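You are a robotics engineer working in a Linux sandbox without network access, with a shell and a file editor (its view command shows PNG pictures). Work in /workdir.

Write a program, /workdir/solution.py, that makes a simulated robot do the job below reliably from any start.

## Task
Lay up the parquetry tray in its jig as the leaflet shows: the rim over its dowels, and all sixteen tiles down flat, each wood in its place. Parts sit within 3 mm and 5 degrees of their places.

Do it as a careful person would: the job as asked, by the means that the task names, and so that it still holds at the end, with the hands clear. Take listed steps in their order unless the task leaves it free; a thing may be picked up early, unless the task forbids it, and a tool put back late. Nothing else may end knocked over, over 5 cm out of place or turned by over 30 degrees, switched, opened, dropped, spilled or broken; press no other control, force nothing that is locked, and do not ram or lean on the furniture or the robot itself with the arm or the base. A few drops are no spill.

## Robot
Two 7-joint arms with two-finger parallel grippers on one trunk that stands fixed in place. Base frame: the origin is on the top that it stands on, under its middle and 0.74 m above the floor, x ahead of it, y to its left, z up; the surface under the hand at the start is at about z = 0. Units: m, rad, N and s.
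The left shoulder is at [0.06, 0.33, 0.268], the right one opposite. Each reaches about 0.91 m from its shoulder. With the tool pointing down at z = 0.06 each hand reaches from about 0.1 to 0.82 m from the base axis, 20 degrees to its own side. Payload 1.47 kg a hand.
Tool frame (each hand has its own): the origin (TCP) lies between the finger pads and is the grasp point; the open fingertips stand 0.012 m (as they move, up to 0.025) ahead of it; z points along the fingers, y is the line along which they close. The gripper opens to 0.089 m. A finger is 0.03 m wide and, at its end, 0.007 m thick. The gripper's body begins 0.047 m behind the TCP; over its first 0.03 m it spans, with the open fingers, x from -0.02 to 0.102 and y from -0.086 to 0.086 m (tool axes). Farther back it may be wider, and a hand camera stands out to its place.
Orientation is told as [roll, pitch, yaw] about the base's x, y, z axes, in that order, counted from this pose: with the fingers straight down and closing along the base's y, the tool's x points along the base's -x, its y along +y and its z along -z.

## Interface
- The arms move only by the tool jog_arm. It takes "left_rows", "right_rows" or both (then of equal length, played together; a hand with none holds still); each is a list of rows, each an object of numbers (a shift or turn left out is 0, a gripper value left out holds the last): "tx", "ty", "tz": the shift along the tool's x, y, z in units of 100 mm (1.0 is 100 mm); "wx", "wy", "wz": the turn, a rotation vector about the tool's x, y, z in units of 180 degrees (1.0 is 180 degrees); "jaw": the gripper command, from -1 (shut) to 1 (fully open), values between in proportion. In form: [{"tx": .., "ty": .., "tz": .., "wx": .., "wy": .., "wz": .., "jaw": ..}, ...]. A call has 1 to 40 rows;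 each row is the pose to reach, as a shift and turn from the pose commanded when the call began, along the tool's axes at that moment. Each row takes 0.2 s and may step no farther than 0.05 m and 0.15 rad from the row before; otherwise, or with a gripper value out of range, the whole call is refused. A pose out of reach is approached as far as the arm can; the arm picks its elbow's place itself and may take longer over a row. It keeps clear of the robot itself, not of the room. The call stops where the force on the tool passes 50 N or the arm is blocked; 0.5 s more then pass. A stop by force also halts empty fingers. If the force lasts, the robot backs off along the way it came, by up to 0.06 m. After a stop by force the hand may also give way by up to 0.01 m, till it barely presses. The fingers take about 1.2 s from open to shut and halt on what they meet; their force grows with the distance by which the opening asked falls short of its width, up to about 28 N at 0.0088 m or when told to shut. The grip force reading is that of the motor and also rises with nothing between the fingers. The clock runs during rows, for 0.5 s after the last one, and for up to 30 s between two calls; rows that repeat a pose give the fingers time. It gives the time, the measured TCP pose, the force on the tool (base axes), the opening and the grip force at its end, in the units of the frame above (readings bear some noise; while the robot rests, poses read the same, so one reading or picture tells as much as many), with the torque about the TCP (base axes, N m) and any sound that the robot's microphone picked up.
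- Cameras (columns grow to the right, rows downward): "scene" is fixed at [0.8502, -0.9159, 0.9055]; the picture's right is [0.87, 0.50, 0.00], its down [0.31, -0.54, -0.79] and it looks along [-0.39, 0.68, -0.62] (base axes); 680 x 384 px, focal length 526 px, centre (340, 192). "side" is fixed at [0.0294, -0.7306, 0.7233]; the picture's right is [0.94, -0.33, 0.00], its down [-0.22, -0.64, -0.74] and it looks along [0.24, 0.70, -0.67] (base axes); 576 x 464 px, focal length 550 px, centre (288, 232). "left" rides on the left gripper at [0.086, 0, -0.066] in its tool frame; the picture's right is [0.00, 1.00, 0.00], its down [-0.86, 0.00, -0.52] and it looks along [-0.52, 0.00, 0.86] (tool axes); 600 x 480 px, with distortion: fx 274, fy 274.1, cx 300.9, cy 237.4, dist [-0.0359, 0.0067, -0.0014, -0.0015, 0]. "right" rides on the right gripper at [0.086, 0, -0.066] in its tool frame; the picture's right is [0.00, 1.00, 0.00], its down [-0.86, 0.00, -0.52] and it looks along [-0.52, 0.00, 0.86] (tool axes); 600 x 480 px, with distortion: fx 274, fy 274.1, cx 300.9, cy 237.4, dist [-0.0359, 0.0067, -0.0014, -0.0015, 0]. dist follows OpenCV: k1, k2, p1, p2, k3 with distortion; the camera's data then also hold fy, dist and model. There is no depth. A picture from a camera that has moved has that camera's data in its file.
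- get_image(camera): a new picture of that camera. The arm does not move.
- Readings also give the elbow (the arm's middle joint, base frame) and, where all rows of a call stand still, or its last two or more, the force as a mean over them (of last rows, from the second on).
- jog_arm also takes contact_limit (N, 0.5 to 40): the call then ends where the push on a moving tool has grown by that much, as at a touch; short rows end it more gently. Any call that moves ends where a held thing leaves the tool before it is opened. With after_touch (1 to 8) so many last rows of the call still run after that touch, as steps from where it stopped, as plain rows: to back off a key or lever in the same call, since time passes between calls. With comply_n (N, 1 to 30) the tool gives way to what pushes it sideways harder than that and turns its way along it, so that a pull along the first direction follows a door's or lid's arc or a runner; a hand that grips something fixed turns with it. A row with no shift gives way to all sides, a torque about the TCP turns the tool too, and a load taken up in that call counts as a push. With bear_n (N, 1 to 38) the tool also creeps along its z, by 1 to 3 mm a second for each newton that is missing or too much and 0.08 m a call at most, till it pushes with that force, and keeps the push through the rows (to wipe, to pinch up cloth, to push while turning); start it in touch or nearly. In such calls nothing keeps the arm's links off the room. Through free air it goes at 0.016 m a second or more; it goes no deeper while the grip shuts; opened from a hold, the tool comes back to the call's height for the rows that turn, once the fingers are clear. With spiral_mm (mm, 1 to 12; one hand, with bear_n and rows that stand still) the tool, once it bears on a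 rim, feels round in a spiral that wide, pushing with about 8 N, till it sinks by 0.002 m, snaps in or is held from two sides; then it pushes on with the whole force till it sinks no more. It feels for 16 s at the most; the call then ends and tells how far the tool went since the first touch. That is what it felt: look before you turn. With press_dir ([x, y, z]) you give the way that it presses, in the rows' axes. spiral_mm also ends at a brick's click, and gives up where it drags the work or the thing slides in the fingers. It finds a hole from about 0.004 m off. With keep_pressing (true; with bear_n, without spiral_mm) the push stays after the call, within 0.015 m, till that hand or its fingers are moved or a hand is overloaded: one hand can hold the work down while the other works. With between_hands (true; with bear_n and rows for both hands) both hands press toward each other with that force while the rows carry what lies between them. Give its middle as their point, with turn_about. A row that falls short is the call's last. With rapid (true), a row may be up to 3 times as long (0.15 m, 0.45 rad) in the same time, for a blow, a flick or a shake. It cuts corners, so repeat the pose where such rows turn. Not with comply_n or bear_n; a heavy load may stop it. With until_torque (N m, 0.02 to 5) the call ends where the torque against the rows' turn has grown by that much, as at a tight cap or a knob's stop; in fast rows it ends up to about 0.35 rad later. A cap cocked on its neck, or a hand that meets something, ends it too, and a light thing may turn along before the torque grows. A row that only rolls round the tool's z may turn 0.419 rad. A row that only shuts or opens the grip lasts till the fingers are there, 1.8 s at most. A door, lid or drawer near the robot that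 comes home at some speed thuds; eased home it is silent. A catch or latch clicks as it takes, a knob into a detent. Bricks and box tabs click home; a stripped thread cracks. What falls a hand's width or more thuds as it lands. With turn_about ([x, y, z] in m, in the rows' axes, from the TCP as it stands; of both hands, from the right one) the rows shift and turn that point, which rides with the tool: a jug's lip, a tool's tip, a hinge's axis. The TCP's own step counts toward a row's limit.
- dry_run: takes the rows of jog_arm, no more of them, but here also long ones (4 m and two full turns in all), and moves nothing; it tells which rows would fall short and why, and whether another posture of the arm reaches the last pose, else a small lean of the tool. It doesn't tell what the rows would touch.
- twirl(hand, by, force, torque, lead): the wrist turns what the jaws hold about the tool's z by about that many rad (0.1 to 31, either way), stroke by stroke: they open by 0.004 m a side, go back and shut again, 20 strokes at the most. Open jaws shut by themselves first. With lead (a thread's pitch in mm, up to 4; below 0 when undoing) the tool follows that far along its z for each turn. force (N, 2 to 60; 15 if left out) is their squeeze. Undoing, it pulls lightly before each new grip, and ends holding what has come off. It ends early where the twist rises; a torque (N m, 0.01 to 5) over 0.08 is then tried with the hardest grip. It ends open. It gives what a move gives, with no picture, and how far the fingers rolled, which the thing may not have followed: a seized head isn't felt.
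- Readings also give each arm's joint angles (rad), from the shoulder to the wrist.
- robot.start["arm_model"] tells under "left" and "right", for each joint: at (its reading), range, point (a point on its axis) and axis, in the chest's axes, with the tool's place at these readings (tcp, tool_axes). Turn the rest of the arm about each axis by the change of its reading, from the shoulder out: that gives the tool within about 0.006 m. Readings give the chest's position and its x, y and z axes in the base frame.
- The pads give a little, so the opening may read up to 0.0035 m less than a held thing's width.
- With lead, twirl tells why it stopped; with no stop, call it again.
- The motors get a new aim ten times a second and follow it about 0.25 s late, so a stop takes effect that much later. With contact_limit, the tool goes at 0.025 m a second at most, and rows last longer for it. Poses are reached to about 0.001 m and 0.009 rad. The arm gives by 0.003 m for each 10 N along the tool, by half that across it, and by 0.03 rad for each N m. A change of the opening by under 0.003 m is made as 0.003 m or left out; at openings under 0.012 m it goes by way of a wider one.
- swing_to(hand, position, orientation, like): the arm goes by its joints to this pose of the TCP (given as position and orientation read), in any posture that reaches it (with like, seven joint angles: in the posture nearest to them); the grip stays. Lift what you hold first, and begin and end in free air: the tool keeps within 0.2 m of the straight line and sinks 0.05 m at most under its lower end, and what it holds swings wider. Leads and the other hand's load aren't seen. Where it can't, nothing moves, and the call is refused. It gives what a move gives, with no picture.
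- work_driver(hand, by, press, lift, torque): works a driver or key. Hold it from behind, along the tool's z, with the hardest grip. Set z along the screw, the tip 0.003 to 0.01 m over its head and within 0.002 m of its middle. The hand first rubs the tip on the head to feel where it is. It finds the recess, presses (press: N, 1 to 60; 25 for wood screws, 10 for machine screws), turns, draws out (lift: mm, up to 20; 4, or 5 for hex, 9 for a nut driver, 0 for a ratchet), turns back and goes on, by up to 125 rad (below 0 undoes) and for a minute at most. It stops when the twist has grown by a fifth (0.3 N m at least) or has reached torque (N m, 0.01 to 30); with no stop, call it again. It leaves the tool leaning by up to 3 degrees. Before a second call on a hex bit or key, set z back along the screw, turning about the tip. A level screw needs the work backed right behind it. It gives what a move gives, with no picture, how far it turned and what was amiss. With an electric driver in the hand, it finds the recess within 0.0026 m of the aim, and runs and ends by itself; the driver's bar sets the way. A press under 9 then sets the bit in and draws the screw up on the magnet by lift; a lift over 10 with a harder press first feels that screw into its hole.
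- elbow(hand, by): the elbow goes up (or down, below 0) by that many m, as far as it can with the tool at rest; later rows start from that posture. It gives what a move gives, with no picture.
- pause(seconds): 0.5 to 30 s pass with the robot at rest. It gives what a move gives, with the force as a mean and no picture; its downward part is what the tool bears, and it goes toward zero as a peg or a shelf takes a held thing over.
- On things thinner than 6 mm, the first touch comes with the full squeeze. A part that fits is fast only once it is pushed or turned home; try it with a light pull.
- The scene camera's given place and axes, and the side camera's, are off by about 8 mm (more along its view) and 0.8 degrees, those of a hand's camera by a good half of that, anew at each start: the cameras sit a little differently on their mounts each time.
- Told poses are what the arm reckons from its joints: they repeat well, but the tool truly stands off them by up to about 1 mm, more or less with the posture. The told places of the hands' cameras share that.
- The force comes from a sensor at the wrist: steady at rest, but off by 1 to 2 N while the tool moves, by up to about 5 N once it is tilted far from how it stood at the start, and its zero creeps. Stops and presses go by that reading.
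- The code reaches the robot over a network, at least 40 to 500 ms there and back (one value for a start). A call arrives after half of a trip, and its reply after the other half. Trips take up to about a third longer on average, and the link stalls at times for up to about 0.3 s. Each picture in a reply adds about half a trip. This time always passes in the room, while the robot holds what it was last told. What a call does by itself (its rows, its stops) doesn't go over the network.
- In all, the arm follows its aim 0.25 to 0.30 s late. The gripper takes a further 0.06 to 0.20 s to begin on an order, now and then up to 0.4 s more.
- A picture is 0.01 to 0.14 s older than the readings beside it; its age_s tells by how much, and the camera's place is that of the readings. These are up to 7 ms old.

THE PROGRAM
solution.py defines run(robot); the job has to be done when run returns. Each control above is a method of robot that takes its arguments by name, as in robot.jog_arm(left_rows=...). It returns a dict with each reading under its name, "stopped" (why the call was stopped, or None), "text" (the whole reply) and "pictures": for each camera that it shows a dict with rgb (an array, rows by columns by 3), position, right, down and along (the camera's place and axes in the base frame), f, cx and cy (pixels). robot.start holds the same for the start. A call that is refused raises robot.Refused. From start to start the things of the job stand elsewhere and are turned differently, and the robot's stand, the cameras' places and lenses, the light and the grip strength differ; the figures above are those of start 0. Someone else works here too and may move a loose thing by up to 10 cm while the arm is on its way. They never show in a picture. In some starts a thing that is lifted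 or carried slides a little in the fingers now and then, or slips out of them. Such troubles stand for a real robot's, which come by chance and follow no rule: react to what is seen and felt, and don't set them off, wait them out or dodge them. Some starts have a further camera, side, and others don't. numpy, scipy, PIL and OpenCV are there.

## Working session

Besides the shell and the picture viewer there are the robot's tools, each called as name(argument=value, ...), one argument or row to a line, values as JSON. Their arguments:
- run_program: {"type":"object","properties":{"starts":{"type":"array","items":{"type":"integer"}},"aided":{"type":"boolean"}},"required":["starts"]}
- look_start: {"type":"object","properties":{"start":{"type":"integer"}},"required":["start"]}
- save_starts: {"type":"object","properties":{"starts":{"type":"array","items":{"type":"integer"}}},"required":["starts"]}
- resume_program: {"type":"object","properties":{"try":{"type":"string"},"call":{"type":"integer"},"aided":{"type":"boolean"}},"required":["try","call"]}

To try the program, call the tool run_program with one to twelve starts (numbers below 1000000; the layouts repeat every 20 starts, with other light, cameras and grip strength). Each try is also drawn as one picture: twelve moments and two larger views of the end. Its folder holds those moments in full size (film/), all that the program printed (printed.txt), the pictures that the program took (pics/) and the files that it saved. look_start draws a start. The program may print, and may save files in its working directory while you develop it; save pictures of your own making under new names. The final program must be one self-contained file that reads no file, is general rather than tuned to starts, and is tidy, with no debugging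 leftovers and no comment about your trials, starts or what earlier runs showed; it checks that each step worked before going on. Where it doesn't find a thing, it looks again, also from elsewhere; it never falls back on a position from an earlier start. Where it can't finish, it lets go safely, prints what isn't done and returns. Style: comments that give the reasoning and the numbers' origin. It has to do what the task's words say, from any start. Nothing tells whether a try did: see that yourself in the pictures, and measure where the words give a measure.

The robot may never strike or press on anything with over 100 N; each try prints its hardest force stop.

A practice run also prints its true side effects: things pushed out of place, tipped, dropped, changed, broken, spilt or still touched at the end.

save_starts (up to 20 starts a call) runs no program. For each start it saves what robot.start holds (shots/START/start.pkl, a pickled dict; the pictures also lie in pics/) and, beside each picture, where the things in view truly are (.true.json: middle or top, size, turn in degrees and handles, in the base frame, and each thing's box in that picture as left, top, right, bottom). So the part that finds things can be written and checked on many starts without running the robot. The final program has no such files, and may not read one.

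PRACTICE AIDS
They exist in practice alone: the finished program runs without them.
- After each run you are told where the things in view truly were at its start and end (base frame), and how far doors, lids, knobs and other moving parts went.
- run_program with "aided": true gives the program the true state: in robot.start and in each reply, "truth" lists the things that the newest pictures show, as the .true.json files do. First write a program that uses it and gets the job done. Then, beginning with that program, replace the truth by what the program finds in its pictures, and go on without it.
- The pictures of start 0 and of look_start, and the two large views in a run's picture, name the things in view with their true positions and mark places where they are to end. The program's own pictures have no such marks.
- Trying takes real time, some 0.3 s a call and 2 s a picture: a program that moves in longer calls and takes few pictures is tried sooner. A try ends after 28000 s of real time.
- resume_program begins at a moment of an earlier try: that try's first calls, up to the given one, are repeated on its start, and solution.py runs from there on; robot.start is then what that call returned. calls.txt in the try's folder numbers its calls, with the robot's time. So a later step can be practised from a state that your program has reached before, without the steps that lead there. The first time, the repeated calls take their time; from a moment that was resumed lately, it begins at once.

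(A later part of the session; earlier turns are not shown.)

```bash
cd /workdir && cat src/f_job.py
```

```text
# ------------------------------------------------------------------------------- the job

ATTEMPTS = 10   # for each place
VIEW_Z = {'tile': TRAVEL_Z, 'rail': 0.17, 'end': 0.17}      # from where a whole part is in view


class Job:
    def __init__(self, robot):
        self.arms = [Arm(robot, 'left'), Arm(robot, 'right')]
        self.scene = Scene()
        self.plan = Planner(self.scene, self.arms)
        self.jig_for = {}       # arm: the jig's pose by that arm's own reckoning
        self.handled = None     # the part to look for if something goes wrong
        self.surveys = 0

    # ---- moving about

    def travel(self, arm, pose, gap=None):
        """Rise, and go over to a raised pose, clear of the parts and of the leaflet."""
        points = arm.extent()

        def lifted(pose):
            return shifted(pose, z=max(CLEAR_Z - apply(pose, points)[:, 2].min(), 0))
        start = lifted(hover(arm.aim))
        for radius in (None, 0.42, 0.3):
            way = [lifted(step) for step in arm.arc(start, pose, radius)]
            if all(self.scene.clear_of_leaflet(apply(step, points)) for step in way):
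                break
        else:
            arm.give_up_at(pose, 'the leaflet is in the way')
        rise = arm.rise(start[2, 3])
        if gap is not None:
            arm.follow(rise)
            rise = []
        arm.follow(rise + way, gap)
        arm.raise_elbow()

    def park(self, arm):
        if not arm.parked:
            self.travel(arm, arm.home())
            if abs(arm.joints[2]) > 0.25:
                arm.swing_home()
            arm.parked = True

    def go(self, arm, pose, gap=None):
        """Travel, once the other arm is out of the way."""
        for other in self.arms:
            if other is not arm:
                self.park(other)
        if arm in self.jig_for:
            self.scene.jig.pose = self.jig_for[arm]
        self.travel(arm, pose, gap)

    # ---- looking

    def look_round(self, arm, centre, height):
        """Pictures of a spot from its two sides and from beyond it, as reach allows."""
        bearing, radius = arm.polar(frame(centre[:3, 3], DOWN))[:2]
        views = []
        for twist, out, aside, share in ((-100, 0, 0.04, 1), (0, 0.03, 0, 0.72), (100, 0, -0.04, 1)):
            options = []
            for farther, beside in itertools.product(np.arange(-8, 9) * 0.03, np.arange(-3, 4) * 0.04):
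                reach = max(radius + out + farther, 0.15)
                pose = arm.at(bearing + (aside + beside) / reach, reach, height * share,
                              twist=twist * DEG)
                if self.scene.clear_of_leaflet(apply(shifted(pose, z=-0.02), arm.extent())):
                    options.append((np.hypot(farther, beside) / 0.025 + arm.effort(pose), pose))
            for _, pose in filter(None, [cheapest(options)]):
                self.go(arm, pose, FULL_GAP)
                views.append(arm.look())
        if not views:
            raise Trouble('there is nowhere to look from')
        return views

    def nearer_arm(self, pose):
        return min(self.arms, key=lambda arm: 0.05 * arm.parked
                   + abs(np.linalg.norm(pose[:2, 3] - arm.shoulder) - 0.35))

    def survey(self):
        """Find everything from three high viewpoints for each arm (other ones each time that
        this is tried), and calibrate the hand cameras on the jig."""
        scene, shift = self.scene, (0, 10, -10)[self.surveys % 3]
        self.surveys += 1
        for arm in self.arms:
            arm.follow(arm.rise(0.35))
        for arm in self.arms:
            arm.swing_home()
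        views = {arm: [] for arm in self.arms}
        for arm in self.arms:
            for bearing in np.array([65, 10, -45]) + shift:
                self.go(arm, arm.at(arm.side * bearing * DEG, 0.3, 0.37, lean=-20 * DEG), FULL_GAP)
                views[arm].append(arm.look())
            arm.table = table_colour(views[arm])
        every = sum(views.values(), [])
        plan = merged_plan(every, BOARD_TOP)
        scene.find_jig(plan)
        scene.find_leaflet(plan, 12 * MM)
        for arm in self.arms[::-1]:
            quality = calibrate(arm, scene.jig, self.look_round(arm, scene.jig.pose, 0.17) + views[arm])
            log('calibrated', arm.name, quality, twist_of(inverse(MOUNT) @ arm.mount) / MM, scene.jig.pose[:2, 3] / MM, yaw_of(scene.jig.pose) / MM)
            if quality < 0.9 - 0.05 * self.surveys:
                raise Trouble(f'the {arm.name} camera could not be calibrated')
            self.jig_for[arm] = scene.jig.pose
        scene.find_leaflet(merged_plan(every, BOARD_TOP), 2 * MM)
        for view in every:
            scene.note(view)
        log('loose', ''.join(sorted((part.wood if part.kind == 'tile' else part.kind)[0] for part in scene.loose)), scene.leaflet and (scene.leaflet.pose[:2, 3], round(yaw_of(scene.leaflet.pose) / DEG)))

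    def hunt(self, lost):
        """Look for a part round where it was last known to be, then all over the table."""
        scene = self.scene
        homes = [scene.jig.pose @ pose for place in PLACES[len(scene.laid):][:1]
                 for pose in (place.pose, place.entry)]
        scene.forget(lost)
        for centre in [lost.pose] + [scene.jig.pose @ flat(0, y) for y in (0, .28, -.28, .52, -.52)]:
            views = self.look_round(self.nearer_arm(centre), centre, 0.22)
            part = StraySearch(lost, views, scene.things()).find(centre, homes, scene.misses)
            log('hunt', lost.wood, lost.kind, centre[:2, 3] / MM, part and (part.pose[:3, 3] / MM, round(yaw_of(part.pose) / DEG), round(part.tilt / DEG)))
            if part:
                if not part.astray:
                    part.pose = flat(*part.pose[:2, 3], yaw=yaw_of(part.pose))
                scene.loose.append(part)
            for view in views:
                scene.note(view)
            if part or not scene.short_of(lost):
                return

    def inspect(self, arm, pose):
        """A picture from over a tile, which then lies just ahead of the fingers."""
        options = []
        for turn, lean, height in itertools.product(np.arange(-180, 180, 30) * DEG, LEANS[1::3],
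                                                    (TRAVEL_Z, TRAVEL_Z + 0.03)):
            spot = (flat(*pose[:3, 3], yaw_of(arm.aim) + turn) @ nudge([0, 0, 0, 0, lean, 0])
                    @ frame((-0.045, 0, height - pose[2, 3]), DOWN))
            lowest = apply(spot, arm.extent())[:, 2].min()
            if lowest > CLEAR_Z and self.scene.clear_of_leaflet(apply(spot, arm.extent())):
                options.append((abs(turn) + 4 * abs(lean) + height / 0.03, spot))
        self.go(arm, (cheapest(options, arm.effort) or (0, hover(arm.aim)))[1])
        return arm.look()

    # ---- taking up and putting down

    def pick(self, arm, part, grip):
        """Look at the part from close by, and grip it if it lies where it was expected."""
        self.handled = self.plan.favourite = part
        expected, wood = part.pose @ grip, part.wood
        self.go(arm, hover(expected, VIEW_Z[part.kind] + part.pose[2, 3]),
                self.plan.opening(part, grip)[0])
        view = arm.look()
        if part.astray:
            seen = fit(part, [view], self.scene.things(), np.divide(FALLEN, 15), (3, 2, 2)) > 0.45
        else:
            part.range = np.inf
            self.scene.note(view)
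            # A leaning hand's camera sees it too slantwise for the plan, but its edges show.
            seen = part.range < np.inf or (
                fit(part, [view], self.scene.things()) > 0.72
                and (part.kind != 'tile' or wood in view.woods_of(part, self.scene.things())))
        target = part.pose @ grip
        log('hover', arm.name, part.wood if part.kind == 'tile' else part.kind, part.pose[:2, 3] / MM, seen, twist_of(inverse(expected) @ target) / MM, arm.gap / MM, np.arccos(-grip[2, 2]) / DEG)
        if not seen:
            self.scene.misses.append(part.pose)
            arm.give_up_at(expected, 'it no longer lies where it was seen')
        if (unlike(expected, target) > 6 * MM or part.wood != wood
                or self.plan.crowding(arm, part, grip) == np.inf):
            return False
        # The fingers come down along the faces that they are to hold, however those slant.
        back = unit(UP - target[2, 1] * target[:3, 1])
        above = shifted(target, *((HEIGHT[part.kind] + 4 * MM) / back[2] * back))
        arm.follow(arm.line(above))
        arm.reach_in(target)
        if not arm.take(part, grip, part.pose):
            self.scene.misses.append(part.pose)
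            raise Trouble('the fingers did not close on it')
        self.scene.forget(part)
        arm.follow(arm.line(above) if part.astray else [])
        return True

    def carry(self, arm, goal):
        """Bring the held part over its goal, and see there how it sits in the fingers.
        Returns the picture, and whether the part is to be made out in it."""
        part, grip = arm.held[:2]
        self.go(arm, hover(goal @ grip))
        view, gripped, windows = arm.look(), part.pose, (8, 6, 4, 3, 2, 2)

        def slid():
            return np.linalg.norm(apply(part.pose - gripped, part.corners), axis=1).max() > 2.3 * MM
        # Between the pads a part can only slide in their plane. From so near, light and shade
        # on its chamfers feign slides of up to 2 mm, so only larger ones are believed.
        quality = fit(part, [view], (), (2 * MM, 0.3 * MM, 1 * MM, 0.01, 0.05, 5e-3), windows,
                      arm.pose, 0.7 * part.prisms[0].rounding)
        log('in hand', quality, slid(), twist_of(inverse(arm.pose) @ part.pose @ grip)[[0, 2, 4]] / MM)
        if slid() or quality < 0.7:
            quality = fit(part, [view], (), (3 * MM, 0.3 * MM, 3 * MM, 0.01, 0.1, 5e-3),
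                          (11,) + windows, arm.pose)
            log('SLID', quality, twist_of(inverse(arm.pose) @ part.pose @ grip)[[0, 2, 4]] / MM)
        # Walnut hardly shows against the fingers; less is asked to bear out that nothing moved.
        made_out = quality > (0.6 if slid() else 0.45)
        if not (made_out and slid()):
            part.pose = gripped
            if part.kind != 'tile':     # it was seen from farther off before it was gripped
                fit(part, [view], (), (2 * MM, 0.3 * MM, 0.1 * MM, 1e-3, 1e-3, 5e-3), windows,
                    arm.pose)
        arm.held = arm.held._replace(grip=inverse(part.pose) @ arm.pose)
        return view, made_out

    def put_down(self, arm, spot):
        self.carry(arm, spot)
        part, grip, _, _, opening = arm.held
        arm.follow(arm.line(shifted(spot @ grip, z=RIM_HEIGHT + 4 * MM)))
        arm.feel(shifted(spot @ grip, z=-1.5 * MM))
        arm.let_go(opening)
        part.pose, part.range = spot, np.inf
        self.scene.loose.append(part)
        arm.follow(arm.rise())

    def hand_over(self, giver, meeting, grip, spots):
        """Pass a rail that lay on its side to the other hand, which stands it up on the table."""
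        taker, rail = self.arms[giver is self.arms[0]], giver.held.part
        _, spot = self.plan.wayside_for(taker, rail, grip, spots)
        if not self.carry(giver, meeting)[1] or spot is None:
            raise Trouble('the rail cannot be passed on')
        target, back = rail.pose @ grip, frame((0, 0, -0.05))
        self.travel(taker, target @ back @ back, RIM_WIDTH + 2 * APPROACH_ROOM)
        taker.follow(taker.line(target @ frame((0, 0, -0.03))))
        taker.reach_in(target)
        if not taker.take(rail, grip, spot):
            raise Trouble('the other hand did not get hold of it')
        giver.let_go(RIM_HEIGHT + 2 * APPROACH_ROOM)
        giver.follow(giver.line(giver.aim @ back @ back))
        self.put_down(taker, spot)

    def touch(self, part, way=np.zeros(3), limit=TOUCH):
        """Set the shut fingertips on a part; return the arm, and how high the part stood."""
        stroke = self.plan.touch(part, way)
        if stroke is None:
            raise Trouble('the fingers cannot get at it')
        _, arm, pose = stroke
        self.go(arm, hover(pose), 0)
        if arm.gap > 3 * MM:
            arm.set_gap(0)
        arm.follow(arm.line(shifted(pose, z=12 * MM)))
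        if not arm.feel(shifted(pose, z=-8 * MM), limit, 4 * MM):
            self.scene.misses.append(part.pose)
            raise Trouble('there is nothing under the fingers')
        log('touch', (arm.pose - pose)[2, 3] / MM, arm.force)
        return arm, (arm.pose - pose)[2, 3]

    def drag(self, parts):
        """Slide a part that no grip gets at, with the fingertips; they hold if they go slowly."""
        plan = self.plan.drag(parts)
        if plan is None:
            raise Trouble('no part for it can be reached')
        _, part, way = plan
        self.handled = part
        self.plan.dragged_from.append(part.pose)
        log('drag', part.pose[:3, 3] / MM, way / MM)
        arm, _ = self.touch(part, way)
        arm.jog([arm.aim] * 3 + arm.line(shifted(arm.aim, *way), 1.5 * MM), bear_n=5)
        self.hunt(part)
        if any(apart(other.pose, part.pose) < 10 * MM for other in self.scene.like(part)):
            self.handled = None
            raise Trouble('it does not slide')

    def bring_within_reach(self, parts, entries):
        """Move one of the parts to where it lies flat and free, and can be laid from."""
        spots, fallen = self.plan.waysides(parts[0], entries), parts[0].on_its_side
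        plan = spots and (self.plan.handover(parts[0]) if fallen else self.plan.detour(parts, spots))
        if not plan:
            return self.drag(parts)
        _, arm, part, grip, goal = plan[:5]
        log('detour', goal[:3, 3] / MM, np.arccos(-grip[2, 2]) / DEG)
        if self.pick(arm, part, grip):
            if fallen:
                self.hand_over(arm, goal, plan[5], spots)
            else:
                self.put_down(arm, goal)

    def fetch(self, place, entries):
        """Take up a part for the place; return the arm and the part's goal. A part that has
        fallen is dealt with first, as it may be in the way. If it slides home, return None."""
        for _ in range(8):
            parts = self.scene.like(place)
            strays = [part for part in parts if part.astray]
            if not parts:
                self.handled = Part(place.kind, self.scene.jig.pose, place.wood)
                raise Trouble('no part for it is to be seen')
            plan = None if strays else self.plan.direct(parts, entries)
            if plan is None:
                self.bring_within_reach(strays[:1] or parts, entries)
                if self.fallen_home(place):
                    return None
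            elif self.pick(*plan[1:4]):
                return plan[1], plan[4]
        raise Trouble('no part for it could be taken up')

    # ---- laying

    def lower(self, arm, target, slack, beyond=0.0):
        """Lower what is held to within `slack` of the target. Where it lands on an edge
        instead, feel round for the way in."""
        arm.feel(shifted(target, z=-beyond), 6)
        log('down', arm.touched, (arm.pose[:3, 3] - target[:3, 3]) / MM, arm.force)
        before = np.inf
        while (height := arm.pose[2, 3] - target[2, 3]) > slack:
            if height > before - 1 * MM:
                raise Trouble('it does not go down')
            arm.jog([arm.aim] * 3, bear_n=6, spiral_mm=3)
            log('spiral', (arm.pose[:3, 3] - target[:3, 3]) / MM, arm.force)
            before = height

    def seat_rim(self, arm, place, view):
        """Lower a rail or an end over its dowels. A fresh fit of the jig takes the error of the
        arm's posture out; an end meets the rails' mitres first, so it keeps a little outside."""
        part, grip = arm.held[:2]
        jig = Part('jig', self.scene.jig.pose)
        fit(jig, [view], self.scene.tray() + [part], (1 * MM, 1 * MM, FIXED, FIXED, FIXED, 3e-3),
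            (4, 3, 2, 2))
        seated = jig.pose @ place.pose @ flat(0.3 * MM * (place.kind == 'end')) @ grip
        arm.follow(arm.line(shifted(seated, z=RIM_HEIGHT + 4 * MM)))
        self.lower(arm, seated, 2.5 * MM, 2 * MM)
        arm.let_go(RIM_WIDTH + APPROACH_ROOM)
        arm.follow(arm.rise(0.12))
        part.pose = self.scene.jig.pose @ place.pose
        quality = fit(part, [arm.look()], self.scene.tray(), windows=(3, 2, 2))
        log('rim seen', quality, twist_of(inverse(self.scene.jig.pose @ place.pose) @ part.pose)[[0, 1, 5]] / MM)
        if quality < 0.5 or unlike(part.pose, self.scene.jig.pose @ place.pose) > 4 * MM:
            raise Trouble('it does not sit over its dowels')

    def close_gap(self, arm, gap, way):
        """Move the held tile up to a wall. The play of the rim and of the tiles laid so far
        adds up to 2 mm, and the arm gives by 1 mm before it feels the wall."""
        way = self.scene.jig.pose[:3, :3] @ way
        log(start=arm.pose)
        arm.feel(shifted(arm.aim, *((gap + 3.5 * MM) * way)), 3, 2 * MM)
        log('close', arm.touched, gap / MM, (arm.pose - log.start)[:3, 3] @ way / (way @ way) / MM, arm.force)
        if not arm.touched:
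            arm.follow([shifted(arm.aim, *(-1 * MM * way))])
        return way

    def insert(self, arm, place, goal):
        """Sink the held tile between its neighbours, close the gaps and let it go."""
        entry = self.scene.jig.pose @ shifted(place.entry, z=RELEASE_HEIGHT)
        entry = frame(entry[:3, 3], goal[:3, :3]) @ arm.held.grip
        arm.follow(arm.line(shifted(entry, z=RIM_HEIGHT - RELEASE_HEIGHT + 4 * MM)))
        for how, gap, way in place.gaps:
            if how == 'guide':
                arm.reach_in(shifted(entry, z=TILE_HEIGHT - RELEASE_HEIGHT + 4 * MM))
                way = self.close_gap(arm, gap, way)
                arm.follow([shifted(arm.aim, *(-0.7 * MM * way))])
                entry = shifted(arm.aim, z=entry[2, 3] - arm.aim[2, 3])
        self.lower(arm, entry, 2.5 * MM)
        if arm.pose[2, 3] < entry[2, 3] - 1.5 * MM:
            arm.follow([shifted(arm.aim, z=1.5 * MM)])
        for how, gap, way in place.gaps:
            if how in ('open', 'slot'):
                self.close_gap(arm, gap, way)
        for how, gap, way in place.gaps:
            if how == 'guide' and place.release is place.pose:
                self.close_gap(arm, 0, way)
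        arm.let_go(TILE_WIDTH + RELEASE_ROOM)

    def push(self, arm, start, way):
        """Push a part along the floor with the outside of the shut fingers, till it stops."""
        above = shifted(start, z=22 * MM)
        if apart(arm.aim, above) < 0.05 and unlike(frame(axes=arm.aim[:3, :3]),
                                                   frame(axes=above[:3, :3])) < 4 * MM:
            arm.follow(arm.rise(above[2, 3]))
            arm.follow(arm.line(above), 0)
        else:
            self.go(arm, hover(above), 0)
        if arm.gap > 3 * MM:
            arm.set_gap(0)
        arm.follow(arm.line(shifted(start, z=9 * MM)))
        arm.reach_in(start)
        arm.feel(shifted(start, *(way + 9 * MM * unit(way))), TOUCH, 3 * MM)
        log('pushed', arm.touched, ((arm.pose - start)[:3, 3] - way) @ unit(way) / MM - 3, arm.force)
        arm.follow([shifted(arm.aim, *(-3 * MM * unit(way)))])

    def settle(self, arm, place, pose):
        """Push a tile home from that pose in the jig's frame, and make sure that it lies there."""
        scene, tile = self.scene, self.handled
        for look in range(4):
            tile.pose = scene.jig.pose @ pose
            way = scene.jig.pose[:3, :3] @ place.way_home(pose)
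            stroke = way.any() and self.plan.push(tile, way)
            if stroke:
                arm = stroke[1]
                self.push(arm, stroke[2], way)
            elif look:
                break
            view = self.inspect(arm, scene.jig.pose @ place.pose)
            tile.pose = scene.jig.pose @ place.pose
            # The last tile has no room to lie beside its place, and its dark edges hardly show.
            quality = fit_in_tray(tile, [view], scene.tray(), 3) if place.gaps else 1
            pose = inverse(scene.jig.pose) @ tile.pose
            log('tile seen', quality, (pose - place.pose)[:2, 3] / MM, wrap(yaw_of(pose) - yaw_of(place.pose)) / DEG, *view.woods_of(tile, scene.tray()))
            if quality < 0.5 or place.wood not in view.woods_of(tile, scene.tray()):
                raise Trouble('the tile is not to be seen in its place')
        shift, turn = place.misfit(pose)
        if shift > 4.5 * MM or turn > 4.5 * DEG:
            raise Trouble('the tile does not go home')

    def fallen_home(self, place):
        """A tile that has fallen into the tray, no farther off than on its way in.
        Among other tiles, pictures tell its height and tilt only roughly."""
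        for tile in self.scene.like(place) if place.kind == 'tile' else ():
            pose = inverse(self.scene.jig.pose) @ tile.pose
            shift, turn = place.misfit(pose)
            if (abs(pose[2, 3] - FLOOR) < 8 * MM and tile.tilt < 10 * DEG and turn < 15 * DEG
                    and shift < apart(place.entry, place.pose) + 8 * MM):
                return tile
        return None

    def lay(self, place, attempt):
        log('==', place)
        way, entries = self.plan.way_in(place)
        if way is not place: log('afar', way.gaps[0][1] / MM)
        # A tile that has fallen home is finished off there; if that fails, it is taken out again.
        fetched = None if attempt % 2 and self.fallen_home(way) else self.fetch(way, entries)
        if not fetched:
            self.handled = self.fallen_home(way)
            self.scene.forget(self.handled)
            arm = self.nearer_arm(self.handled.pose)
            pose = inverse(self.scene.jig.pose) @ self.handled.pose
            pose = flat(*pose[:2, 3], FLOOR, yaw_of(pose))
        else:
            arm, goal = fetched
            view, well_held = self.carry(arm, goal)
            if not well_held:
                raise Trouble('it does not sit in the fingers as it should')
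            if place.kind == 'tile':
                self.insert(arm, way, goal)
            else:
                self.seat_rim(arm, place, view)
            pose = way.release
        if place.kind == 'tile':
            self.settle(arm, way, pose)
            # A tile that has others all round may stick on its way down; it is pressed and felt.
            if (place.enclosed or not fetched) and self.touch(self.handled, limit=10)[1] > 1.5 * MM:
                raise Trouble('the tile does not lie flat')
        self.scene.laid.append(place)
        self.handled = None

    def snug_rim(self):
        """Pressing the tiles home has spread the rim by the play on its dowels, and tiles in
        sharp corners lie up to 3 mm off. Easing each side in again closes the joints."""
        for part in self.scene.tray()[:len(RIM_PLACES)]:
            for prism in part.prisms:
                stroke, way = self.plan.snug(part, prism)
                if stroke:
                    self.push(*stroke[1:], way)

    def review(self):
        """Look at the finished tray from three sides; return the places that are amiss."""
        scene, amiss = self.scene, []
        views, tray = self.look_round(self.nearer_arm(scene.jig.pose), scene.jig.pose, 0.17), scene.tray()
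        for place, part in zip(scene.laid, tray):
            quality = fit_in_tray(part, views, tray)
            shift, turn = place.misfit(inverse(scene.jig.pose) @ part.pose)
            woods = [wood for view in views for wood in view.woods_of(part, tray)]
            log('review', PLACES.index(place), quality, (inverse(scene.jig.pose) @ part.pose - place.pose)[:2, 3] / MM, shift / MM, turn / DEG, woods if part.kind == 'tile' else '')
            if (quality < 0.4 or shift > 3 * MM or turn > 5 * DEG
                    or (part.kind == 'tile' and part.wood not in woods)):
                amiss.append(place)
        return amiss

    # ---- carrying on after trouble

    def withdraw(self):
        """Put back whatever is held, and take both arms home."""
        for arm in self.arms:
            if arm.held and any(other.held for other in self.arms if other is not arm):
                arm.let_go(FULL_GAP / 2)
        for arm in sorted(self.arms, key=lambda arm: bool(arm.held)):
            if arm.held:
                self.put_down(arm, arm.held.spot)
            try:
                self.park(arm)
            except Trouble:
                # Above the leaflet's ridge, the arm may find its own way by its joints.
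                arm.jog(arm.rise(0.35) or [arm.aim])
                arm.swing_home()

    def persist(self, step):
        """Try a step, given the attempt's number, till it works."""
        for attempt in range(ATTEMPTS):
            try:
                if attempt:
                    self.withdraw()
                    if self.handled:
                        self.hunt(self.handled)
                        self.handled = None
                return step(attempt)
            except Trouble as trouble:
                log('TROUBLE', trouble)
                if attempt == ATTEMPTS - 1:
                    raise

    def let_go_safely(self):
        """Withdraw; if a part cannot be put back, set it down on whatever is below."""
        try:
            self.withdraw()
        except Trouble:
            for arm in self.arms:
                if arm.held:
                    arm.feel(shifted(arm.aim, z=-arm.held.part.pose[2, 3]))
                    arm.let_go(arm.held.opening)
                    arm.follow(arm.rise())


def run(robot):
    job, amiss = Job(robot), []
    try:
        job.persist(lambda attempt: job.survey())
        for place in PLACES[len(job.scene.laid):]:
            job.persist(functools.partial(job.lay, place))
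        job.persist(lambda attempt: job.snug_rim())
        amiss = job.persist(lambda attempt: job.review())
    except Trouble as trouble:
        print('Stopped:', trouble)
    try:
        job.let_go_safely()
    except Trouble as trouble:
        print('The hands could not be cleared:', trouble)
    for place in PLACES:
        if place not in job.scene.laid:
            print('Not laid:', place)
    for place in amiss:
        print('Laid, but not seen within 3 mm and 5 degrees of its place:', place)
```

```bash
cd /workdir && cat src/a_geom.py src/b_kit.py
```

```text
"""Lay up the parquetry tray: two rails and two ends over the dowels, then sixteen tiles.

Units are metres, radians and newtons; a pose is a 4 x 4 matrix in the base frame.
"""
import collections
import functools
import itertools

import cv2
import numpy as np
from scipy.spatial.transform import Rotation

# ------------------------------------------------------------------------------ geometry

MM = 0.001
DEG = np.pi / 180
SIN60 = np.sqrt(3) / 2
UP = np.array([0.0, 0.0, 1.0])


def frame(position=(0, 0, 0), axes=np.eye(3)):
    pose = np.eye(4)
    pose[:3, :3], pose[:3, 3] = axes, position
    return pose


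def flat(x=0.0, y=0.0, z=0.0, yaw=0.0):
    c, s = np.cos(yaw), np.sin(yaw)
    return frame((x, y, z), [[c, -s, 0], [s, c, 0], [0, 0, 1]])


def nudge(twist):
    """The pose for a shift and a rotation vector."""
    return frame(twist[:3], cv2.Rodrigues(np.array(twist[3:], float))[0])


def twist_of(pose):
    return np.r_[pose[:3, 3], Rotation.from_matrix(pose[:3, :3]).as_rotvec()]


def inverse(pose):
    return frame(-pose[:3, :3].T @ pose[:3, 3], pose[:3, :3].T)


def apply(pose, points):
    return np.asarray(points) @ pose[:3, :3].T + pose[:3, 3]


def shifted(pose, x=0.0, y=0.0, z=0.0):
    return frame(pose[:3, 3] + (x, y, z), pose[:3, :3])


def yaw_of(pose):
    return np.arctan2(pose[1, 0], pose[0, 0])


def wrap(angle, period=2 * np.pi):
    return (angle + period / 2) % period - period / 2


def unit(vectors):
    return vectors / np.maximum(np.linalg.norm(vectors, axis=-1, keepdims=True), 1e-12)


def apart(a, b):
    """The level distance between two poses."""
    return np.linalg.norm(a[:2, 3] - b[:2, 3])


def unlike(a, b):
    """How far two poses differ: the larger of the shift and of the turn on a 40 mm arm."""
    twist = twist_of(inverse(a) @ b)
    return max(np.linalg.norm(twist[:3]), 0.04 * np.linalg.norm(twist[3:]))


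def cheapest(options, extra=lambda *option: 0):
    """Of options (cost, ...), the one whose cost plus `extra` is least; None if none is finite.
    The extra cost is slow to work out, so it is asked only of those that may still win."""
    best, least = None, np.inf
    for cost, *option in sorted(options, key=lambda option: option[0]):
        if cost >= least:
            break
        cost += extra(*option)
        if cost < least:
            best, least = (cost, *option), cost
    return best


def box(x0, x1, y0, y1):
    return [(x0, y0), (x1, y0), (x1, y1), (x0, y1)]


def circle(centre, radius, count=16):
    angles = np.arange(count) * 2 * np.pi / count
    return np.add(centre, radius * np.c_[np.cos(angles), np.sin(angles)])


class Prism:
    """A convex outline drawn out from z0 to z1, with its edges rounded."""

    def __init__(self, outline, z0, z1, rounding=0.5 * MM, joint=None, foot=True):
        """`joint` numbers a side that lies against another prism and so shows no edge.
        Without `foot`, the lower edges are hidden or too faint to be used."""
        self.outline, self.top, self.rounding = np.array(outline, float), z1, rounding
        count = len(self.outline)
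        along = unit(np.roll(self.outline, -1, 0) - self.outline)
        out = np.c_[along[:, 1], -along[:, 0], np.zeros(count)]
        out *= np.sign(cv2.contourArea(self.outline.astype(np.float32), True))
        self.normals = np.vstack([out, UP, -UP])
        self.offsets = np.r_[(out[:, :2] * self.outline).sum(1), z1, -z0]
        before = np.roll(out, 1, 0)
        core = np.c_[self.outline, np.zeros(count)]
        core -= rounding * (out + before) / (1 + (out * before).sum(1, keepdims=True))
        high, low = core + (z1 - rounding) * UP, core + (z0 + rounding) * UP
        edges = []
        for i in range(count):
            j = (i + 1) % count
            if i != joint:
                edges.append((high[i], high[j], out[i], UP, count < 16))
                if foot:
                    edges.append((low[i], low[j], out[i], -UP, False))
                if j != joint and (foot or count == 16):
                    edges.append((low[j], high[j], out[i], out[j], False))
        self.start, self.end, self.face_a, self.face_b, self.crease = map(np.array, zip(*edges))

    def distance(self, points):
        """How far points lie outside (a lower bound; below zero inside)."""
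        return (points @ self.normals.T - self.offsets).max(-1)

    def hides(self, eye, points, grow):
        """Whether the lines of sight pass through the prism, grown sideways. Its top is
        taken as 2 mm lower, so that it hides no edge that lies level with it."""
        offsets = self.offsets + np.r_[np.full(len(self.outline), grow), -2 * MM, 0]
        rate = (points - eye) @ self.normals.T
        reach = (offsets - self.normals @ eye) / np.where(rate == 0, 1e-12, rate)
        enter = np.where(rate < 0, reach, 0).max(1)
        return enter < np.minimum(np.where(rate >= 0, reach, 1).min(1), 1)

    def edge_points(self, eye, spacing):
        """Points, tangents and weights along the edges that show from the eye, `spacing`
        rad apart. A rounded crease shows less sharply than an outline, and counts half."""
        sight = unit(eye - self.start)
        a, b = (sight * self.face_a).sum(1), (sight * self.face_b).sum(1)
        outline = (a > 0) != (b > 0)
        counts = np.linalg.norm(sight - unit(eye - self.end), axis=1) / spacing
        # Long edges get ten points at most, so that a part's short ends count as well.
        counts = np.clip(counts.astype(int), len(self.outline) == 16, 10)
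        counts *= outline | (self.crease & (np.minimum(a, b) > 0.1))
        index = np.repeat(np.arange(len(counts)), counts)
        share = np.concatenate([(np.arange(n) + 0.75) / (n + 0.5) for n in counts])
        span = (self.end - self.start)[index]
        points = self.start[index] + span * share[:, None]
        middle = unit(self.face_a + self.face_b)[index]
        grazed = unit(np.cross(span, points - eye))
        grazed *= np.sign((grazed * middle).sum(1, keepdims=True))
        points += self.rounding * np.where(outline[index, None], grazed, middle)
        return points, unit(span), np.where(outline[index], 1.0, 0.5)


class Part:
    """A rigid thing at a pose: prisms, and the mouths of holes as (x, y, z)."""

    def __init__(self, kind, pose, wood=None):
        self.kind, self.pose, self.wood = kind, pose, wood
        self.prisms, self.holes = SHAPES[kind], HOLES.get(kind, ())
        self.outlines = [prism.outline for prism in self.prisms]
        self.corners, ends = (np.vstack([getattr(prism, name) for prism in self.prisms])
                              for name in ('start', 'end'))
        self.edges = np.stack([self.corners + share * (ends - self.corners)
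                               for share in np.linspace(0.1, 0.9, 4)], 1)
        self.skin = np.vstack([self.corners, *self.edges])
        self.score = 0.0        # how well its outline matched when it was last seen,
        self.range = np.inf     # and from how far that was

    @property
    def tilt(self):
        return np.arccos(min(self.pose[2, 2], 1))

    @property
    def astray(self):
        """Whether it lies any other way than flat on the table."""
        return self.pose[2, 3] > 3 * MM or self.tilt > 4 * DEG

    @property
    def on_its_side(self):
        return self.kind == 'rail' and abs(self.pose[2, 1]) > 0.7

    def body(self, shares=(0.3, 0.7)):
        """Points halfway up inside it, at these shares of the way from its middle outward."""
        points = []
        for prism in self.prisms:
            middle = prism.outline.mean(0)
            points += [np.r_[middle + share * (corner - middle), prism.top / 2]
                       for share in shares for corner in prism.outline]
        return np.array(points)

    def distance(self, points):
        points = apply(inverse(self.pose), points)
        return min(prism.distance(points).min() for prism in self.prisms)

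    def hides(self, eye, points, grow=1 * MM):
        back = inverse(self.pose)
        eye, points = apply(back, eye), apply(back, points)
        return np.any([prism.hides(eye, points, grow) for prism in self.prisms], axis=0)

    def edge_points(self, eye, spacing):
        eye, found = apply(inverse(self.pose), eye), []
        for prism in self.prisms:
            points, tangents, weights = prism.edge_points(eye, spacing)
            for other in self.prisms:
                if other is not prism and len(points):
                    weights = weights * ~other.hides(eye, points, 1 * MM)
            found.append((points, tangents, weights))
        ring = np.c_[circle((0, 0), 1), np.zeros(16)]
        for hole in self.holes:
            if unit(eye - hole)[2] > 0.3:
                found.append((hole + HOLE_RADIUS * ring, np.cross(UP, ring), np.ones(16)))
        points, tangents, weights = map(np.concatenate, zip(*found))
        shown = weights > 0
        return (apply(self.pose, points[shown]), tangents[shown] @ self.pose[:3, :3].T,
                weights[shown])


def clearance(points, parts):
    return min((part.distance(points) for part in parts), default=np.inf)


def overlap(a, b):
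    """Whether two parts, seen from above, share more than 3 square centimetres."""
    return apart(a.pose, b.pose) < 0.25 and any(
        cv2.intersectConvexConvex(*(
            cv2.convexHull(apply(part.pose, prism.start)[:, :2].astype(np.float32) / MM)
            for part, prism in ((a, one), (b, other))))[0] > 300
        for one in a.prisms for other in b.prisms)


# ------------------------------------------------------------------------------- the kit
# Sizes are those of the parts as the hand cameras measure them. The tray is a hexagon on a
# triangular lattice of 50 mm, whose rows lie 43.3 mm apart; the tiles are 0.3 mm smaller.

PITCH = 50 * MM
ROW = PITCH * SIN60
TILE_SIDE = 49.7 * MM
TILE_WIDTH = TILE_SIDE * SIN60
TILE_HEIGHT = 14 * MM
RIM_WIDTH, RIM_HEIGHT = 18 * MM, 26 * MM
MITRE = RIM_WIDTH / np.sqrt(3)
BOARD_TOP, FLOOR, DOWEL_TOP = 9 * MM, 19 * MM, 44 * MM
HOLE_RADIUS = 4.4 * MM
RAIL_HALF, LEG = 85.25 * MM, 120.8 * MM

# The jig's x points away from the robot and its y along the tray. A rail's x runs along it
# and its y to the inner side. An end's origin is its outer corner, its x points outward.
RAIL_AT, END_AT = 95.85 * MM, 146.2 * MM
DOWELS = [(i * x, j * y) for x, y in ((RAIL_AT, 50 * MM), (47.8 * MM, 108.15 * MM))
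          for i in (1, -1) for j in (1, -1)]


def leg_point(side, along, inward):
    return along * np.array([-0.5, side * SIN60]) + inward * np.array([-SIN60, -side * 0.5])


HANDLE = [(-20 * MM, -37 * MM), (21 * MM, -31 * MM), (21 * MM, 31 * MM), (-20 * MM, 37 * MM)]
SHAPES = {
    'jig': [Prism(box(-0.125, 0.125, -0.17, 0.17), 0, BOARD_TOP),
            Prism(MM * np.array([(0, -147.4), (106.2, -86.1), (106.2, 86.1), (0, 147.4),
                                 (-106.2, 86.1), (-106.2, -86.1)]), BOARD_TOP, FLOOR, foot=False)]
           + [Prism(circle(at, 4 * MM), FLOOR, DOWEL_TOP, 1 * MM, foot=False) for at in DOWELS],
    'tile': [Prism(TILE_SIDE * np.array([(SIN60, 0), (0, 0.5), (-SIN60, 0), (0, -0.5)]),
                   0, TILE_HEIGHT, 1 * MM)],
    'rail': [Prism([(-RAIL_HALF, -RIM_WIDTH / 2), (RAIL_HALF, -RIM_WIDTH / 2),
                    (RAIL_HALF - MITRE, RIM_WIDTH / 2), (MITRE - RAIL_HALF, RIM_WIDTH / 2)],
                   0, RIM_HEIGHT)],
    'end': [Prism([leg_point(side, 0, 0), leg_point(side, LEG, 0),
                   leg_point(side, LEG - MITRE, RIM_WIDTH), leg_point(side, MITRE, RIM_WIDTH)],
                  0, RIM_HEIGHT, joint=3) for side in (1, -1)],
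}
HOLES = {'rail': [np.array([side * 50 * MM, 0, RIM_HEIGHT]) for side in (1, -1)],
         'end': [np.r_[leg_point(side, LEG / 2, RIM_WIDTH / 2), RIM_HEIGHT] for side in (1, -1)]}

# The leaflet stands like a tent: 425 mm wide, its face leaning back by 30 degrees to a ridge
# 270 mm high. The prism lies on its side, with its origin in the middle of the front foot.
LEAFLET_HALF = 0.213
SHAPES['leaflet'] = [Prism([(0, 0), (0.3, 0), (0.15, 0.27)], -LEAFLET_HALF, LEAFLET_HALF)]
ON_ITS_SIDE = nudge([0, 0, 0, 90 * DEG, 0, 0])
LEAFLET_STRIP = box(0, 0.025, -LEAFLET_HALF, LEAFLET_HALF)

WIDTH = {'tile': TILE_WIDTH, 'rail': RIM_WIDTH, 'end': RIM_WIDTH}
HEIGHT = {'tile': TILE_HEIGHT, 'rail': RIM_HEIGHT, 'end': RIM_HEIGHT}

RIM_PLACES = [('rail', flat(RAIL_AT, 0, FLOOR, 90 * DEG)),
              ('rail', flat(-RAIL_AT, 0, FLOOR, -90 * DEG)),
              ('end', flat(0, END_AT, FLOOR, 90 * DEG)),
              ('end', flat(0, -END_AT, FLOOR, -90 * DEG))]

# How a tile keeps off a wall while it is lowered, and by how much:
OPEN = 'open', 3 * MM           # clear of the arm's errors
WIDE = 'open', 7 * MM           # farther, where a tip would else graze a third wall
GUIDE = 'guide', 3 * MM         # the rim, felt for first, since a tile stands opposite
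CORNERED = 'finger', 17 * MM    # the rim, with a finger between; the tile is pushed home after
NARROW = 'open', 0.0            # not at all, as there is no room to spare
ENCLOSED = 'slot', 0.0          # nor for a finger, as there are tiles on both sides

# The pattern, as the leaflet's view from above has it, four tiles to each of its steps 4 to 7.
# Each line: the wood; the tile's middle, in pitches to the right and rows up; and the two walls
# that it is pressed home against, by the direction toward them (degrees on the leaflet, 0 to
# the right and 90 up). Pressing each tile home gathers all the play for the last ones.
PATTERN = [
    ('maple', -1.25, -1.5, {270: OPEN, 210: CORNERED}),
    ('maple', -1.75, -0.5, {270: OPEN, 210: WIDE}),
    ('walnut', -1.75, 0.5, {150: OPEN, 270: OPEN}),
    ('walnut', -1.25, 1.5, {90: GUIDE, 150: CORNERED}),
    ('maple', -0.25, -1.5, {270: OPEN, 210: OPEN}),
    ('cherry', -1, 0, {150: OPEN, 210: WIDE}),
    ('walnut', -0.25, -0.5, {270: OPEN, 150: OPEN}),
    ('maple', -0.25, 0.5, {270: OPEN, 210: WIDE}),
    ('walnut', -0.25, 1.5, {90: GUIDE, 150: OPEN}),
    ('cherry', 0.5, 1, {210: OPEN, 150: WIDE}),
    ('cherry', 0.5, -1, {150: OPEN, 210: WIDE}),
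    ('walnut', 1.25, -1.5, {330: GUIDE, 270: CORNERED}),
    ('maple', 1.25, 1.5, {30: GUIDE, 90: CORNERED}),
    ('cherry', 2, 0, {330: CORNERED, 30: CORNERED}),
    ('maple', 1.25, -0.5, {270: NARROW, 30: ENCLOSED}),
    ('walnut', 1.25, 0.5, {}),
]
# All tiles of one wood lie alike: the direction of their long diagonal on the leaflet.
GRAIN = {'walnut': 30, 'cherry': 90, 'maple': 150}


def direction(degrees):
    """A direction on the leaflet in the jig's frame: the leaflet's right is the jig's -y."""
    return np.array([np.sin(degrees * DEG), -np.cos(degrees * DEG), 0])


class Place:
    """Where a part belongs, in the jig's frame, and by which way a tile gets there."""

    def __init__(self, kind, pose, wood='oak', walls=()):
        self.kind, self.wood, self.plan = kind, wood, walls
        self.pose = self.entry = self.release = pose
        self.walls = np.reshape([direction(degrees) for degrees in walls], (-1, 3))
        self.enclosed = kind == 'tile' and not any(walls[degrees][1] for degrees in walls)
        self.gaps = []      # (kind, width, the shift that closes it by one and keeps the other)
        for degrees, way in zip(walls, np.linalg.pinv(self.walls).T):
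            how, gap = walls[degrees]
            self.gaps.append((how, gap, way))
            self.entry = shifted(self.entry, *(-gap * way))
            if how == 'finger':
                self.release = shifted(self.release, *(-gap * way))

    def from_afar(self, extra):
        """The same place, with the tile let go that much farther from its walls."""
        walls = {degrees: ('finger', gap + extra) for degrees, (_, gap) in self.plan.items()}
        return Place(self.kind, self.pose, self.wood, walls)

    def way_home(self, pose):
        """The shift that closes what gaps over 2 mm a tile has left, where its back is free.
        If it lies beyond one wall's place, the other wall will have given way as much."""
        gaps = self.walls @ (self.pose - pose)[:3, 3]
        gaps -= np.min(gaps, initial=0) * (self.release is not self.pose)
        return sum((gap * way for gap, (how, _, way) in zip(gaps, self.gaps)
                    if gap > 2 * MM and how in ('open', 'finger')), np.zeros(3))

    def misfit(self, pose):
        """How far a part lies beside the place, and how far it is turned from it."""
        period = np.pi if self.kind == 'tile' else 2 * np.pi
        return apart(pose, self.pose), abs(wrap(yaw_of(pose) - yaw_of(self.pose), period))

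    def __str__(self):
        x, y = self.pose[:2, 3] / MM
        return f'{self.wood} {self.kind} at ({x:.0f}, {y:.0f}) mm in the jig'


PLACES = [Place(kind, pose) for kind, pose in RIM_PLACES] + [
    Place('tile', flat(up * ROW, -right * PITCH, FLOOR, (GRAIN[wood] - 90) * DEG), wood, walls)
    for wood, right, up, walls in PATTERN]
```

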